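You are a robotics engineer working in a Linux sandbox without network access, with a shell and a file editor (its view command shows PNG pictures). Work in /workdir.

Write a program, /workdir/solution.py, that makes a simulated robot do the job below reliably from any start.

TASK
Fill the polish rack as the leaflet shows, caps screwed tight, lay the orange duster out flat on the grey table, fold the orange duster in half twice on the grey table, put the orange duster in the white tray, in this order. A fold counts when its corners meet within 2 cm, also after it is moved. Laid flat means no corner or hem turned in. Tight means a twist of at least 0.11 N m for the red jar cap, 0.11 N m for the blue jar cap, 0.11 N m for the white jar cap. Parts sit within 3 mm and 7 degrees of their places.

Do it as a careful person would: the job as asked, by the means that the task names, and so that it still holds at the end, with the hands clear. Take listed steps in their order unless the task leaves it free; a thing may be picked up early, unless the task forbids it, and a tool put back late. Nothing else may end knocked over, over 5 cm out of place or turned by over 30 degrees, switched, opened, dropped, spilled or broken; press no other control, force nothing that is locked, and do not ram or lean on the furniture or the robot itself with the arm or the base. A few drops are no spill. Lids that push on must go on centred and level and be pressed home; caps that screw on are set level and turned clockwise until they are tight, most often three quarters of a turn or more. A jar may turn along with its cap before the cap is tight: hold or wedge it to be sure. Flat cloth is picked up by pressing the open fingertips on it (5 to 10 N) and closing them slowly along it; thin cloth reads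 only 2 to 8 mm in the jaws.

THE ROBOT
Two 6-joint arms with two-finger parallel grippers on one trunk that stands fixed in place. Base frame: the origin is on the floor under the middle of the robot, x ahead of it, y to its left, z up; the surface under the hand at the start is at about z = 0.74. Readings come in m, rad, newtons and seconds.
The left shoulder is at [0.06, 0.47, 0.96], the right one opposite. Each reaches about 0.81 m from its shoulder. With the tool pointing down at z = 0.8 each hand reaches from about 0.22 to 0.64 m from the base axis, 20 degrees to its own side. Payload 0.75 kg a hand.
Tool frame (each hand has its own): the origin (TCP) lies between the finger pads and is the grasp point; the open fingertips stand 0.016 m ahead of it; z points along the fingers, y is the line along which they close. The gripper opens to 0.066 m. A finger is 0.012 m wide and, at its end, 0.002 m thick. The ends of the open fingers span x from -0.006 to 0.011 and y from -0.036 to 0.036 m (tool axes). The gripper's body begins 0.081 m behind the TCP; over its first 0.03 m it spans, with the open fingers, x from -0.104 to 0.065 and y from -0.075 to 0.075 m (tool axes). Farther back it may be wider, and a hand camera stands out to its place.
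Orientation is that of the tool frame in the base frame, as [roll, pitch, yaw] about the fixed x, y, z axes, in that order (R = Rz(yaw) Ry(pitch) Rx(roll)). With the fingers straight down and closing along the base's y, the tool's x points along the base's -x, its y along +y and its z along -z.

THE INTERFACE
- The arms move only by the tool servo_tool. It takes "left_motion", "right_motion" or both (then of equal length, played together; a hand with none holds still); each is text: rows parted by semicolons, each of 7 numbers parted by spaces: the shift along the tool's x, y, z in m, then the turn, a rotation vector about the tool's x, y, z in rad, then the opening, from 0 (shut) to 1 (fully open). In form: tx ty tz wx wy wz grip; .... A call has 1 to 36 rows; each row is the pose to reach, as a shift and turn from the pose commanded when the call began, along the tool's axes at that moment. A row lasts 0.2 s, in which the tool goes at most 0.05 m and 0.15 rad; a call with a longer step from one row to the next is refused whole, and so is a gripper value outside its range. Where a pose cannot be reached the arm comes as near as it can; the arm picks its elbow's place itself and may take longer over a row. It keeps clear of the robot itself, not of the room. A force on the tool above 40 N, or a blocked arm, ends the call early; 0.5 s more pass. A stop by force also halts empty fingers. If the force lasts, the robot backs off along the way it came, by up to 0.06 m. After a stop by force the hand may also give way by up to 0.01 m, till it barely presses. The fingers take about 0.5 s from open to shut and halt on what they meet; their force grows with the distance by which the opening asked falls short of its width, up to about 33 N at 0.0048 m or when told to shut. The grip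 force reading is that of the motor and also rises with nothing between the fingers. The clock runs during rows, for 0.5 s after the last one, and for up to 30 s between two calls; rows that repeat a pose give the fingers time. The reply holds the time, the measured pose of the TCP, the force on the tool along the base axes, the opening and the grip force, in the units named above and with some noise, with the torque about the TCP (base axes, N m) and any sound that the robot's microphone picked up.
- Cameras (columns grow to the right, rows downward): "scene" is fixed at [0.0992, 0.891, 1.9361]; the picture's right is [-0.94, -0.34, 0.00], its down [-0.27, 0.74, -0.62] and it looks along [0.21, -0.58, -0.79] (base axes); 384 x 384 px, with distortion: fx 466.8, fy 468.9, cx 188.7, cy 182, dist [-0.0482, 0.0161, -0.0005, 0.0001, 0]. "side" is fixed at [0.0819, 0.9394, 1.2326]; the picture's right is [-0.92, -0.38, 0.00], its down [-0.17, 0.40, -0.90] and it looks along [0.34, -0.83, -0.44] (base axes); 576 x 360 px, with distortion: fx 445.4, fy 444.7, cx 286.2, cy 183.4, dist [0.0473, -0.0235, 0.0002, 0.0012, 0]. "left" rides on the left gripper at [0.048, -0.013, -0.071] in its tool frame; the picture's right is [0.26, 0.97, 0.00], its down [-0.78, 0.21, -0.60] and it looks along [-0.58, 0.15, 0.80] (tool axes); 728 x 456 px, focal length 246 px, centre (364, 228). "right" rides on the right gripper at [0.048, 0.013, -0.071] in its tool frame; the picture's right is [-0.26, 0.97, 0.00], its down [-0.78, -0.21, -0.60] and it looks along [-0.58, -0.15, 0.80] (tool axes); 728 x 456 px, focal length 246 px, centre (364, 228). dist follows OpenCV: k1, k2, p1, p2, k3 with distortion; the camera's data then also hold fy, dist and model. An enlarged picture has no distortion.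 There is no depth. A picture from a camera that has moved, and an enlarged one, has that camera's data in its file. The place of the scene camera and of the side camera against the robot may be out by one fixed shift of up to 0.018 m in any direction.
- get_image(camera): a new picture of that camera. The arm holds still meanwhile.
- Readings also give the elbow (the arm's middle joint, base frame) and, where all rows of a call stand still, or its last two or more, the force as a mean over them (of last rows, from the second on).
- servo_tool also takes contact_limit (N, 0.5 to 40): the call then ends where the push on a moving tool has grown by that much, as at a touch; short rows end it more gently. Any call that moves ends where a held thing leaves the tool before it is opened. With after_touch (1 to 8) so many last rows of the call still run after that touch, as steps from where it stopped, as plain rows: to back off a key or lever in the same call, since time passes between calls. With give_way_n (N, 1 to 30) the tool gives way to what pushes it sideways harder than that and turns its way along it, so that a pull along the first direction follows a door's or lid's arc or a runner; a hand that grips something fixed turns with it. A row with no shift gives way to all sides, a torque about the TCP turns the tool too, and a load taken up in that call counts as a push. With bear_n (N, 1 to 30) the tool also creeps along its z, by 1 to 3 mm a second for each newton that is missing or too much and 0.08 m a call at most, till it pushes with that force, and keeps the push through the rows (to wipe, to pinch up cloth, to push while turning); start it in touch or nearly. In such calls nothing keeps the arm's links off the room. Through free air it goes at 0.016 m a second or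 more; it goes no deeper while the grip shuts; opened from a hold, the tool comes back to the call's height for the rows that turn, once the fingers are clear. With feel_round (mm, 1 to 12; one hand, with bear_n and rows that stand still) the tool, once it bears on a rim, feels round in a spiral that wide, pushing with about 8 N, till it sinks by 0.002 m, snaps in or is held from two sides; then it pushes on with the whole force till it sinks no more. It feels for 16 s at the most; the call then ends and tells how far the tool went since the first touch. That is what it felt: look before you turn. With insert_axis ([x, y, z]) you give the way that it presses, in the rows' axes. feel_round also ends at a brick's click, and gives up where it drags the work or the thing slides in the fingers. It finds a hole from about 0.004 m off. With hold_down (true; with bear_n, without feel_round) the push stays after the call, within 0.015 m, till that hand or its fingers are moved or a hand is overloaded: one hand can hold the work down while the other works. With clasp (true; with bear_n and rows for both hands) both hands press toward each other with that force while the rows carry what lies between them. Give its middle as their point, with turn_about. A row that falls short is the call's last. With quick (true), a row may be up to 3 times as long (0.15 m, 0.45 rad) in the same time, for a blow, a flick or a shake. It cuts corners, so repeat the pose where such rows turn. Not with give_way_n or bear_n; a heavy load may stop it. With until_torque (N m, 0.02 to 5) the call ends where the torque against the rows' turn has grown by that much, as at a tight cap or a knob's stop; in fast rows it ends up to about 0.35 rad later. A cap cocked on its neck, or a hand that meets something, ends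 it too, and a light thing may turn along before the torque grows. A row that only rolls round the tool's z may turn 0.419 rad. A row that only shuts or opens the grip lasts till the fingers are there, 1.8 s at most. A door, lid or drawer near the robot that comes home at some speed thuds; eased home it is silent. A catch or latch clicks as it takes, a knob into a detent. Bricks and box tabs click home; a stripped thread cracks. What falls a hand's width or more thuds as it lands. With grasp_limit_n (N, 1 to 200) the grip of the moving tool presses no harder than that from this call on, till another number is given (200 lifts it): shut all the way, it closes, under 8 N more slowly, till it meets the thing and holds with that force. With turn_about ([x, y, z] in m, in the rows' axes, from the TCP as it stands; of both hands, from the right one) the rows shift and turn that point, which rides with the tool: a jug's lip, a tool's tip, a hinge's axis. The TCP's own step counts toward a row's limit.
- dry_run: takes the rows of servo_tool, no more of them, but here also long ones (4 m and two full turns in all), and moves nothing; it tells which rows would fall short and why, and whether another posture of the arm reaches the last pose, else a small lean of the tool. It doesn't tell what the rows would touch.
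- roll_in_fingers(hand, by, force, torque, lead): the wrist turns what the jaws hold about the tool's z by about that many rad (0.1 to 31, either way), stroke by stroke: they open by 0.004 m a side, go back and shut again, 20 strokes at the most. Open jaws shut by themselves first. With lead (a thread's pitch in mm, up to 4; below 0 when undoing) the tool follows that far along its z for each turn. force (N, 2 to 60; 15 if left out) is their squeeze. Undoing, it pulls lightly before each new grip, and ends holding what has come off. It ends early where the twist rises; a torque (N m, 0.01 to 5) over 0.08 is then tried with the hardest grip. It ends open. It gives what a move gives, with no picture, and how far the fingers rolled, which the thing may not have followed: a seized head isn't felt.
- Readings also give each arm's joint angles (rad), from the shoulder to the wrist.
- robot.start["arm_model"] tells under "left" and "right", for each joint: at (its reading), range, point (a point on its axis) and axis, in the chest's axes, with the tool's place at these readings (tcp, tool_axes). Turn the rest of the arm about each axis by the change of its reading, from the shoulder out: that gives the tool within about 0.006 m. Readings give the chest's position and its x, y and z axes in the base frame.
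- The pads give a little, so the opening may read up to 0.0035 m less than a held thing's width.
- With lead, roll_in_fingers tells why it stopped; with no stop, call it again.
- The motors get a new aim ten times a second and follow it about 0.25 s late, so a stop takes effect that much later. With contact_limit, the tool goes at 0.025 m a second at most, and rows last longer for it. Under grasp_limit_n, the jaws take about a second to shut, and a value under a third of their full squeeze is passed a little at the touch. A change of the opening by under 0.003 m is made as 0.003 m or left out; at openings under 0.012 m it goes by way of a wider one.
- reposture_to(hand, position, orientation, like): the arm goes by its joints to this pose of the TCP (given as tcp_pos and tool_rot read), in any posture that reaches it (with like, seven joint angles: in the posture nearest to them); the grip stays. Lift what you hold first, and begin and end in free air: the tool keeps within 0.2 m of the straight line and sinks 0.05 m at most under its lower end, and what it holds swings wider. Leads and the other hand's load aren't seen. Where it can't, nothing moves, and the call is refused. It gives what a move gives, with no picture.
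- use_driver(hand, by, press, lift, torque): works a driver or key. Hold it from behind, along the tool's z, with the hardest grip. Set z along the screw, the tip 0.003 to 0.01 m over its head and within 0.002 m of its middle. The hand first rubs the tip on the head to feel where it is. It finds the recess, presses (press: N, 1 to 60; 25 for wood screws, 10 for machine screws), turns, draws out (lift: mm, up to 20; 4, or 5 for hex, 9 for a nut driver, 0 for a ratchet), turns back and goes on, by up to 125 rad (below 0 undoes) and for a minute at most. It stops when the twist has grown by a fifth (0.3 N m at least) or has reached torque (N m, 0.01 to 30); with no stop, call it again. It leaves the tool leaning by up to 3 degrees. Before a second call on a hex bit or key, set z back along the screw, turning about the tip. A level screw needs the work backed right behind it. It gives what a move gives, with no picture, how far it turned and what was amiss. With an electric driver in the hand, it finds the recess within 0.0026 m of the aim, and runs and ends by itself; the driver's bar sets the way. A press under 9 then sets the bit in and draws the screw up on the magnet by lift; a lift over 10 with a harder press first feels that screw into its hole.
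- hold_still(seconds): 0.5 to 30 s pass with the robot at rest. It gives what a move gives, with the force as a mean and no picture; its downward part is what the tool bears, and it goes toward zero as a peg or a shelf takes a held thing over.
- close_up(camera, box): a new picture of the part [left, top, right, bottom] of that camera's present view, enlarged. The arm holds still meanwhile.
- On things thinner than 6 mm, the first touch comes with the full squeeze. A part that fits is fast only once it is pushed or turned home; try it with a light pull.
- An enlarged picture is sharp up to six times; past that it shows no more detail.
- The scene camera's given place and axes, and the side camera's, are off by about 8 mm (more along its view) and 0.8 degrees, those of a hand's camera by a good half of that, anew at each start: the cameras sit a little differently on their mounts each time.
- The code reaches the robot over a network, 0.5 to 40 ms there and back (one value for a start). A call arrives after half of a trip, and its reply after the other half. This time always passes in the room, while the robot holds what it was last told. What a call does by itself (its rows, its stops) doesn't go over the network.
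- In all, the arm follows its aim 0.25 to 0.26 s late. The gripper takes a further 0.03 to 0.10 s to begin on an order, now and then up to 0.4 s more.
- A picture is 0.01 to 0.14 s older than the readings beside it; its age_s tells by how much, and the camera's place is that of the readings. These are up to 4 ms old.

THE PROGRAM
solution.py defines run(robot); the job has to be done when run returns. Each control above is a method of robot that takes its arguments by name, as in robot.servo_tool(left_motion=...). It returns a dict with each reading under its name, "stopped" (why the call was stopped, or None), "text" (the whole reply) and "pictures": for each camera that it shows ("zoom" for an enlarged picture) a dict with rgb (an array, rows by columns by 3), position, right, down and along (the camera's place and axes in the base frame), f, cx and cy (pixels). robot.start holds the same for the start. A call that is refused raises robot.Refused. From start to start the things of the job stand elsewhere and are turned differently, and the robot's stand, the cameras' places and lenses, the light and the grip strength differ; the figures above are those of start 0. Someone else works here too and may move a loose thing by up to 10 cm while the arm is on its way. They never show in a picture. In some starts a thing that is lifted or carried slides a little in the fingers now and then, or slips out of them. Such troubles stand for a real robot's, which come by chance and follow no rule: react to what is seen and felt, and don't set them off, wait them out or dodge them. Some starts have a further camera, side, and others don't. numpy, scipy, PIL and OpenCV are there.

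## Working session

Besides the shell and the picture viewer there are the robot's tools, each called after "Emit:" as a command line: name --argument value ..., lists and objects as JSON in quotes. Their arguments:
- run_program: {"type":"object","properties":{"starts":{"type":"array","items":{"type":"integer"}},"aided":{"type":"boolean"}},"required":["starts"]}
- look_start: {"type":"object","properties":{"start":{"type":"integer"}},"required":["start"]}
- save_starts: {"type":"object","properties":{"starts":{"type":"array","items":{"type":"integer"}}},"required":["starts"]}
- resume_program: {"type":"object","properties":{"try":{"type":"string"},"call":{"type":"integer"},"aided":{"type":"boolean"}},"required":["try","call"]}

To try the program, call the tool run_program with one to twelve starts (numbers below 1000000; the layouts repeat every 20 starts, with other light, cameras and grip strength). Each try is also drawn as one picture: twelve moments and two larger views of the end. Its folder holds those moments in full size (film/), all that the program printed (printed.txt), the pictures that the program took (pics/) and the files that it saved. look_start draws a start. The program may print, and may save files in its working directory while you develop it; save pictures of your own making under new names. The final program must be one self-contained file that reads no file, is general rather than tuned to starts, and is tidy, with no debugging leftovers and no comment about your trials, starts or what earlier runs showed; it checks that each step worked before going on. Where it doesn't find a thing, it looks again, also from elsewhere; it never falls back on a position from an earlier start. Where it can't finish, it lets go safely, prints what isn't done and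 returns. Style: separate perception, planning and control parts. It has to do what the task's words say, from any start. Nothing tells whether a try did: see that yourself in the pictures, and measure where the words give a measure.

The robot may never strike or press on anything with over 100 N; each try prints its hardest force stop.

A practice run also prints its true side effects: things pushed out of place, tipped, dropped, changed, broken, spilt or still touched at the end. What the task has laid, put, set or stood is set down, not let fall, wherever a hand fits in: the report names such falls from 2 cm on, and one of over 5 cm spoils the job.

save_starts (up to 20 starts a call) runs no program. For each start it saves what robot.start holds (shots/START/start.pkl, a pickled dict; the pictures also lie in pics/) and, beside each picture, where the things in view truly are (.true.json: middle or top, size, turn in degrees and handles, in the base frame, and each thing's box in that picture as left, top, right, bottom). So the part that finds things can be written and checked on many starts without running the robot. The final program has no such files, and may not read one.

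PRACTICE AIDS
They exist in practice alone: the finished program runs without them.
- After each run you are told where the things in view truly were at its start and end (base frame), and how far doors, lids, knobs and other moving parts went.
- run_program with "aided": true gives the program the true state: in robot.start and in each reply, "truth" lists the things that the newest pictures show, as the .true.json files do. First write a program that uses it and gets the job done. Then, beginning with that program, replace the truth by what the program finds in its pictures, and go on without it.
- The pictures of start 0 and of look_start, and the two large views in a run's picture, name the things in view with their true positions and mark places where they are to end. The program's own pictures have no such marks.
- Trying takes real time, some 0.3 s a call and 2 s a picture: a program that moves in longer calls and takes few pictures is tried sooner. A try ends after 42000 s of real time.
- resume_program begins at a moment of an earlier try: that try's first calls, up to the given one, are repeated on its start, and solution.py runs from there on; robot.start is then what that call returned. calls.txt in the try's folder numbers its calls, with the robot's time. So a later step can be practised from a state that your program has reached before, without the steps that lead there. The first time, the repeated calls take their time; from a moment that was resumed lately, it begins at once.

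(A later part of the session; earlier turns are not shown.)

```bash
cd /workdir && ls && wc -l src/*.py exp/*.py dev/*.py
```

```text
build.py
dev
exp
o.sh
pics
runs
shots
solution.py
src
start0
view
   125 src/a_geometry.py
   266 src/b_control.py
   233 src/c_views.py
   119 src/d_rack.py
   157 src/e_parts.py
    63 src/g_cloth.py
    75 src/h_plan.py
   123 src/i_grips.py
    56 src/j_job.py
   271 src/k_rack_job.py
    92 exp/cl.py
    64 exp/cl2.py
   100 exp/cl3.py
    20 exp/e1.py
    11 exp/e2.py
    16 exp/e3.py
    22 exp/e4.py
    35 exp/e5.py
    16 exp/e6.py
    14 exp/e7.py
    17 exp/e8.py
     4 exp/r1.py
    19 exp/r2.py
    35 exp/rk.py
    11 exp/x1.py
    17 exp/x2.py
     8 exp/x3.py
    18 exp/x4.py
    29 exp/x5.py
    18 exp/x6.py
    25 exp/x7.py
   127 dev/base.py
    43 dev/c1.py
    19 dev/c2.py
    41 dev/c3.py
    37 dev/c4.py
    11 dev/c5.py
    35 dev/c6.py
    18 dev/c7.py
    14 dev/ds.py
     6 dev/ed.py
    75 dev/harness.py
    21 dev/hx.py
     9 dev/mont.py
    16 dev/montage.py
    13 dev/sh.py
     7 dev/show.py
    20 dev/t1.py
     6 dev/t10.py
     8 dev/t2.py
     6 dev/t3.py
     9 dev/t4.py
    23 dev/t5.py
    34 dev/t6.py
    14 dev/t7.py
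    35 dev/t8.py
    19 dev/t9.py
     6 dev/truth.py
  2751 total
```

```bash
cd /workdir && cat src/a_geometry.py src/b_control.py
```

```text
"""Fill the polish rack, then spread, fold and put away the duster.

The file has five parts: geometry, control, perception, planning and the job itself.
Lengths are in metres and angles in radians. Poses are 4 x 4 matrices in the base frame.
"""
import copy
import itertools
from dataclasses import dataclass

import cv2
import numpy as np
from scipy.optimize import least_squares
from scipy.spatial.transform import Rotation

# ======================================================================================
# Geometry
# ======================================================================================

X, Y, Z = np.eye(3)
TABLE = 0.74
MAT = TABLE + 0.006
FINGERTIP = 0.016
FULL_OPENING = 0.066


class Setback(Exception):
    """A step did not work out."""


def rot(vector):
    return cv2.Rodrigues(np.asarray(vector, float))[0]


def rotvec(matrix):
    return Rotation.from_matrix(matrix).as_rotvec()


def pose(rotation=np.eye(3), position=(0, 0, 0)):
    frame = np.eye(4)
    frame[:3, :3], frame[:3, 3] = rotation, position
    return frame


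def nudge(twist):
    """The pose given by three shifts and a rotation vector."""
    return pose(rot(twist[3:6]), twist[:3])


def inv(frame):
    return pose(frame[:3, :3].T, -frame[:3, :3].T @ frame[:3, 3])


def apply(frame, points):
    return np.asarray(points, float) @ frame[:3, :3].T + frame[:3, 3]


def shifted(frame, shift):
    return pose(frame[:3, :3], frame[:3, 3] + shift)


def norm(vectors):
    return np.linalg.norm(vectors, axis=-1)


def unit(vectors):
    return vectors / np.maximum(norm(vectors), 1e-12)[..., None]


def wrap(angle, period=2 * np.pi):
    return (angle + period / 2) % period - period / 2


def angle_between(a, b):
    return np.arccos(np.clip(unit(a) @ unit(b), -1, 1))


def turning(a, b):
    """The least rotation that takes the direction a to the direction b."""
    return rot(unit(np.cross(a, b)) * angle_between(a, b))


def bearing(vector):
    return np.arctan2(vector[1], vector[0])


def heading(angle):
    return np.array([np.cos(angle), np.sin(angle), 0.0])


def at_height(point, z):
    return np.array([point[0], point[1], z])


def downward(yaw=0.0, lean=0.0, toward=None):
    """Fingers down and turned by yaw, then leaned so that they point to the bearing `toward`."""
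    toward = yaw if toward is None else toward
    return rot(lean * heading(toward - np.pi / 2)) @ rot(yaw * Z) @ np.diag([-1.0, 1.0, -1.0])


def rectangle(x, y, length, width, z):
    return np.array([[x + a * length / 2, y + b * width / 2, z] for a, b in ((-1, -1), (1, -1), (1, 1), (-1, 1))])


def ring(radius, z):
    return np.array([radius * heading(angle) + z * Z for angle in np.linspace(0, 2 * np.pi, 40, endpoint=False)])


def rounded_box(length, width, height, radius):
    """Points on a box with rounded edges that stands on the origin."""
    octant = unit(np.array(list(itertools.product(range(3), repeat=3))[1:], float))
    corner = np.array([length, width, height]) / 2 - radius + radius * octant
    return np.vstack([corner * signs for signs in itertools.product((-1, 1), repeat=3)]) + height / 2 * Z


def along_outline(corners, spacing):
    """Evenly spread points on a closed polygon, and the polygon's direction at each."""
    sides = np.roll(corners, -1, axis=0) - corners
    ends = np.cumsum(norm(sides))
    count = max(4, round(ends[-1] / spacing))
    way = (np.arange(count) + 0.5) * ends[-1] / count
    side = np.searchsorted(ends, way)
    directions = unit(sides[side])
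    return corners[side] + sides[side] - directions * (ends[side] - way)[:, None], directions


# ======================================================================================
# Control
# ======================================================================================

JOINTS = [0, 1, 3, 4, 5, 6]
FRICTION = np.array([2.0, 15.0, 6.5, 1.5, 3.0, 2.0]) / 1000
ROW_SECONDS = 0.2
MOST_ROWS = 27


class Arm:
    """One arm's kinematics, its calibration and its latest readings."""

    def __init__(self, side, start):
        model = start["arm_model"][side]
        points = np.array(model["point"])[JOINTS] + start["chest position"]
        self.side = side
        self.sense = np.sign(model["axis"][0][2])
        self.shoulder = points[1]
        self.upper = norm(points[2] - points[1])
        self.fore = norm(points[4] - points[2])
        self.hand = norm(np.add(model["tcp"], start["chest position"]) - points[4])
        self.crook = angle_between(points[2] - points[1], Z) * np.sign(points[2][0] - points[1][0]) - model["at"][1]
        self.low, self.high = np.array(model["range"])[JOINTS].T + [[0.04], [-0.04]]
        self.low[2], self.low[4] = self.crook + 0.3, 0.15
        self.errors = np.zeros(15)
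        self.lag, self.friction, self.reversals = np.zeros(6), FRICTION, np.zeros(6)
        self.read(start)
        self.grip = min(1.0, self.opening / FULL_OPENING)
        self.mount = inv(self.reported) @ camera_pose(start["pictures"][side])

    def read(self, reply):
        turn = Rotation.from_euler("xyz", reply[self.side + "_tool_rot"]).as_matrix()
        self.reported = pose(turn, reply[self.side + "_tcp_pos"])
        self.joints = self.inverse(self.reported)
        self.opening = reply[self.side + "_opening"]
        self.force = np.array(reply[self.side + "_ft_force"])
        self.twist = reply[self.side + "_moment"][2]

    def forward(self, q):
        waist = rot(self.sense * q[0] * Z)
        elbow = self.shoulder + waist @ rot((q[1] + self.crook) * Y) @ Z * self.upper
        forearm = waist @ rot((q[1] + q[2]) * Y)
        tool = forearm @ rot(self.sense * q[3] * Z) @ rot(q[4] * Y) @ rot(self.sense * q[5] * Z)
        return pose(tool, elbow + forearm[:, 2] * self.fore + tool[:, 2] * self.hand)

    def inverse(self, frame):
        wrist = frame[:3, 3] - self.hand * frame[:3, 2] - self.shoulder
        cosine = (wrist @ wrist - self.upper ** 2 - self.fore ** 2) / (2 * self.upper * self.fore)
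        bend = np.arccos(np.clip(cosine, -1, 1))
        rise = angle_between(wrist, Z) - np.arctan2(self.fore * np.sin(bend), self.upper + self.fore * np.cos(bend))
        rest = (rot(bearing(wrist) * Z) @ rot((rise + bend) * Y)).T @ frame[:3, :3]
        return np.array([self.sense * bearing(wrist), rise - self.crook, bend + self.crook,
                         self.sense * bearing(rest[:, 2]), angle_between(rest[:, 2], Z),
                         self.sense * np.arctan2(rest[2, 1], -rest[2, 0])])

    def true_tool(self, joints, errors):
        """The errors are six joint offsets, a shift of the whole arm and a twist of the camera's mount."""
        return shifted(self.forward(joints + errors[:6]), errors[6:9])

    def true_mount(self, errors):
        return nudge(errors[9:]) @ self.mount

    @property
    def tool(self):
        return self.true_tool(self.joints, self.errors)

    def solve(self, frame):
        """The joint readings at which the tool truly has this pose."""
        return self.inverse(shifted(frame, -self.errors[6:9])) - self.errors[:6]

    def reaches(self, frame, margin=0.05):
        joints = self.solve(frame)
        return bool(np.all(joints > self.low + margin) and np.all(joints < self.high - margin)
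                    and abs(joints[3]) < 1.7)

    def bearing_to(self, point):
        return bearing(np.asarray(point)[:2] - self.shoulder[:2])

    def route(self, frames, count):
        """Joint readings for `count` even steps along straight lines through the frames."""
        frames = [self.tool, *frames]
        rolls = [self.solve(frame)[5] for frame in frames]
        route = []
        for progress in np.linspace(0, len(frames) - 1, count + 1)[1:]:
            k = min(int(progress), len(frames) - 2)
            a, b, share = frames[k], frames[k + 1], progress - k
            turn = rot(rotvec(turning(a[:3, 2], b[:3, 2])) * share) @ a[:3, :3]
            joints = self.solve(pose(turn, a[:3, 3] + share * (b[:3, 3] - a[:3, 3])))
            joints[5] = rolls[k] + share * (rolls[k + 1] - rolls[k])
            route.append(np.clip(joints, self.low, self.high))
        return np.array(route)

    def rows_for_one_call(self, route):
        turns = [norm(rotvec(self.reported[:3, :3].T @ self.forward(joints)[:3, :3])) for joints in route[:MOST_ROWS]]
        return max(1, int(np.sum(np.maximum.accumulate(turns) < 2.0)))

    def lead(self, route):
        """How far each command has to run ahead of the route to overcome the joints' friction."""
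        resting = np.abs(route - self.joints).max(axis=0) < 0.0003
        lag, leads = np.where(resting, np.clip(self.lag, -self.friction / 2, self.friction / 2), self.lag), []
        for step in np.diff(np.vstack([self.joints, route]), axis=0):
            lag = np.clip(lag + step * self.friction / 0.0008, -self.friction, self.friction)
            leads.append(lag)
        return np.array(leads)

    def note_arrival(self, start, former_lag, goal, lead):
        """Corrects the lag after a free move, and learns the friction from short moves in which a joint turned back."""
        short = np.abs(goal - start).max() < 0.12
        if short:
            turned_back = former_lag * lead < -0.3 * self.friction ** 2
            self.reversals = self.reversals + turned_back
            gain = turned_back * np.maximum(0.15, 1 / (1.5 + self.reversals))
            overshoot = (self.joints - goal) * np.sign(lead)
            self.friction = np.clip(self.friction - gain * overshoot, 0.001, 2 * FRICTION + 0.003)
        expected = np.clip(np.where(np.abs(self.joints - start) > 0.003, np.sign(lead), self.lag), -self.friction, self.friction)
        self.lag = expected + 0.25 * short * (self.lag - expected)

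    def aimed(self, point, target, way):
        """The pose that has a point of the tool at the target, after a shift along the way and a swing across it.

        The swing is left to the wrist, which has less friction than the shoulder and the elbow.
        """
        joints = self.solve(shifted(self.tool, (target - apply(self.tool, point)) @ way * way))
        bend = joints[2] - self.joints[2]
        if abs(bend) < 0.014:
            joints += bend * np.array([0, 0.5, -1, 0, 0.5, 0])
        return self.swung(self.true_tool(joints, self.errors), point, target)

    def swung(self, frame, point, target):
        """A pose turned about the wrist so that a point of the tool lies in line with the target."""
        here, wrist = apply(frame, [point, -self.hand * Z])
        swing = turning(here - wrist, target - wrist)
        return pose(swing, wrist - swing @ wrist) @ frame


class Body:
    """Both arms: turns poses into the robot's calls and keeps the readings up to date."""

    def __init__(self, robot):
        self.robot = robot
        self.left, self.right = self.arms = [Arm(side, robot.start) for side in ("left", "right")]

    def call(self, control, **arguments):
        try:
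            reply = getattr(self.robot, control)(**arguments)
        except self.robot.Refused as refusal:
            raise Setback(f"{control} was refused: {refusal}") from refusal
        if "left_tcp_pos" in reply:
            for arm in self.arms:
                arm.read(reply)
        return reply

    def servo(self, rows, **options):
        """Plays rows of seven numbers, given for each arm; steps that are too long are halved."""
        tables = np.array([[[0, 0, 0, 0, 0, 0, arm.grip], *table] for arm, table in rows.items()])
        while True:
            steps = np.diff(tables, axis=1)
            long = np.flatnonzero(np.any((norm(steps[..., :3]) > 0.049) | (norm(steps[..., 3:6]) > 0.147), axis=0))
            if not len(long):
                break
            tables = np.insert(tables, long + 1, tables[:, long] + steps[:, long] / 2, axis=1)
        motions = {arm.side + "_motion": "; ".join(" ".join(f"{value:.5f}" for value in row) for row in table[1:])
                   for arm, table in zip(rows, tables)}
        aims = [arm.inverse(arm.forward(arm.joints + arm.lag) @ nudge(table[-1])) for arm, table in zip(rows, tables)]
        reply = self.call("servo_tool", **motions, **options)
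        for arm, table, aim in zip(rows, tables, aims):
            arm.grip, arm.lag = table[-1, 6], np.zeros(6) if reply["stopped"] else wrap(aim - arm.joints)
        return reply

    def play(self, routes, grip=None, rest=0, pressing=False, **options):
        """Follows joint routes; returns why the robot stopped early, if it did."""
        while len(next(iter(routes.values()))):
            count = min(arm.rows_for_one_call(route) for arm, route in routes.items())
            rows, moves = {}, {}
            for arm, route in routes.items():
                leads = arm.lead(route[:count])
                origin = inv(arm.forward(arm.joints + arm.lag))
                steps = [origin @ arm.forward(joints) for joints in route[:count] + leads]
                steps += steps[-1:] * (rest if count == len(route) else 0)
                rows[arm] = [[*step[:3, 3], *rotvec(step[:3, :3]), arm.grip if grip is None else grip] for step in steps]
                moves[arm] = arm.joints, arm.lag, route[count - 1], leads[-1]
            stopped = self.servo(rows, **options)["stopped"]
            if stopped:
                return stopped
            for arm in [] if pressing else routes:
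                arm.note_arrival(*moves[arm])
            routes = {arm: route[count:] for arm, route in routes.items()}
        return None

    def follow(self, paths, speed=0.19, turn_rate=0.6, **options):
        """Takes each arm through its list of poses, all arms in step."""
        count = 1
        for arm, frames in paths.items():
            if not all(arm.reaches(frame, margin=-0.02) for frame in frames):
                raise Setback(f"the {arm.side} hand cannot reach {np.round(frames[-1][:3, 3], 3)}")
            tools = [arm.forward(joints) for joints in [arm.joints, *arm.route(frames, 6 * len(frames))]]
            for a, b in zip(tools, tools[1:]):
                seconds = max(norm(b[:3, 3] - a[:3, 3]) / speed, norm(rotvec(a[:3, :3].T @ b[:3, :3])) / turn_rate)
                count = max(count, int(np.ceil(6 * seconds / ROW_SECONDS)))
        count *= len(frames)
        return self.play({arm: arm.route(frames, count) for arm, frames in paths.items()}, **options)

    def move(self, goals, **options):
        return self.follow({arm: [frame] for arm, frame in goals.items()}, **options)

    def line_up(self, arm, point, target, way, within=0.0008):
        """Brings a point of the tool onto the line that runs along the way through the target."""
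        for _ in range(4):
            miss = target - apply(arm.tool, point)
            across = miss - miss @ way * way
            if norm(across) < within:
                return
            self.move({arm: arm.aimed(point, target - miss + across, way)}, rest=1)

    def creep(self, arm, point, target, way, gaps):
        """Takes a point of the tool along the way to a target, pausing at the gaps; returns how far it fell short."""
        for gap in gaps:
            if (target - apply(arm.tool, point)) @ way > gap + 0.001:
                self.move({arm: arm.aimed(point, target - gap * way, way)}, speed=0.03, rest=1)
            if (target - apply(arm.tool, point)) @ way > gap + 0.007:
                break
        return (target - apply(arm.tool, point)) @ way

    def stir_down(self, arm, point, target):
        """Lowers a point of the tool to a target in small circles, so that it does not stick on a chamfer."""
        start, goal = arm.joints, arm.solve(arm.aimed(point, target, -Z))
        route = []
        for k, share in enumerate(np.linspace(0, 1, MOST_ROWS - 1)[1:]):
            frame = arm.true_tool(start + share * (goal - start), arm.errors)
            offset = 0.0018 * heading(0.4 * np.pi * k) * (share < 1)
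            route.append(arm.solve(arm.swung(frame, point, apply(frame, point) + offset)))
        self.play({arm: np.array(route)}, rest=1, pressing=True)
        return (apply(arm.tool, point) - target)[2]

    def warm_up(self, arm):
        """Moves to and fro a little, from which the arm learns its joints' friction."""
        for shift in [[0.006, 0.008, 0.012], [-0.006, -0.008, -0.012]] * 3:
            self.move({arm: shifted(arm.tool, shift)}, speed=0.03, rest=1)

    def feel_in(self, arm):
        """Presses straight down and feels round until the held thing sinks into the hole under it."""
        axis = [float(value) for value in -arm.reported[2, :3]]
        self.servo({arm: [[0, 0, 0, 0, 0, 0, arm.grip]] * 3}, bear_n=6, feel_round=3, insert_axis=axis)
        arm.lag = np.zeros(6)

    def roll(self, arm, angle, lead=0.0, pace=0.14, **options):
        """Rolls the tool clockwise, advancing by `lead` for each radian; returns whether the robot stopped it."""
        angles = np.linspace(0, angle, int(abs(angle) / pace) + 2)[1:]
        return bool(self.servo({arm: [[0, 0, lead * turn, 0, 0, turn, arm.grip] for turn in angles]}, **options)["stopped"])

    def set_grip(self, arms, opening, rows=2, **options):
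        """Moves only the fingers, to an opening in metres."""
        grip = float(np.clip(opening / FULL_OPENING, 0, 1))
        return self.servo({arm: [[0, 0, 0, 0, 0, 0, grip]] * rows for arm in arms}, **options)

    def look(self, arm, points=None, margin=0.02):
        """A picture from the hand's camera, enlarged round the points if any are given."""
        if points is None:
            picture = self.call("get_image", camera=arm.side)["pictures"][arm.side]
        else:
            box = zoom_box(arm.tool @ arm.true_mount(arm.errors), points, margin)
            picture = self.call("close_up", camera=arm.side, box=box)["pictures"]["zoom"]
        return View(picture, arm)
```

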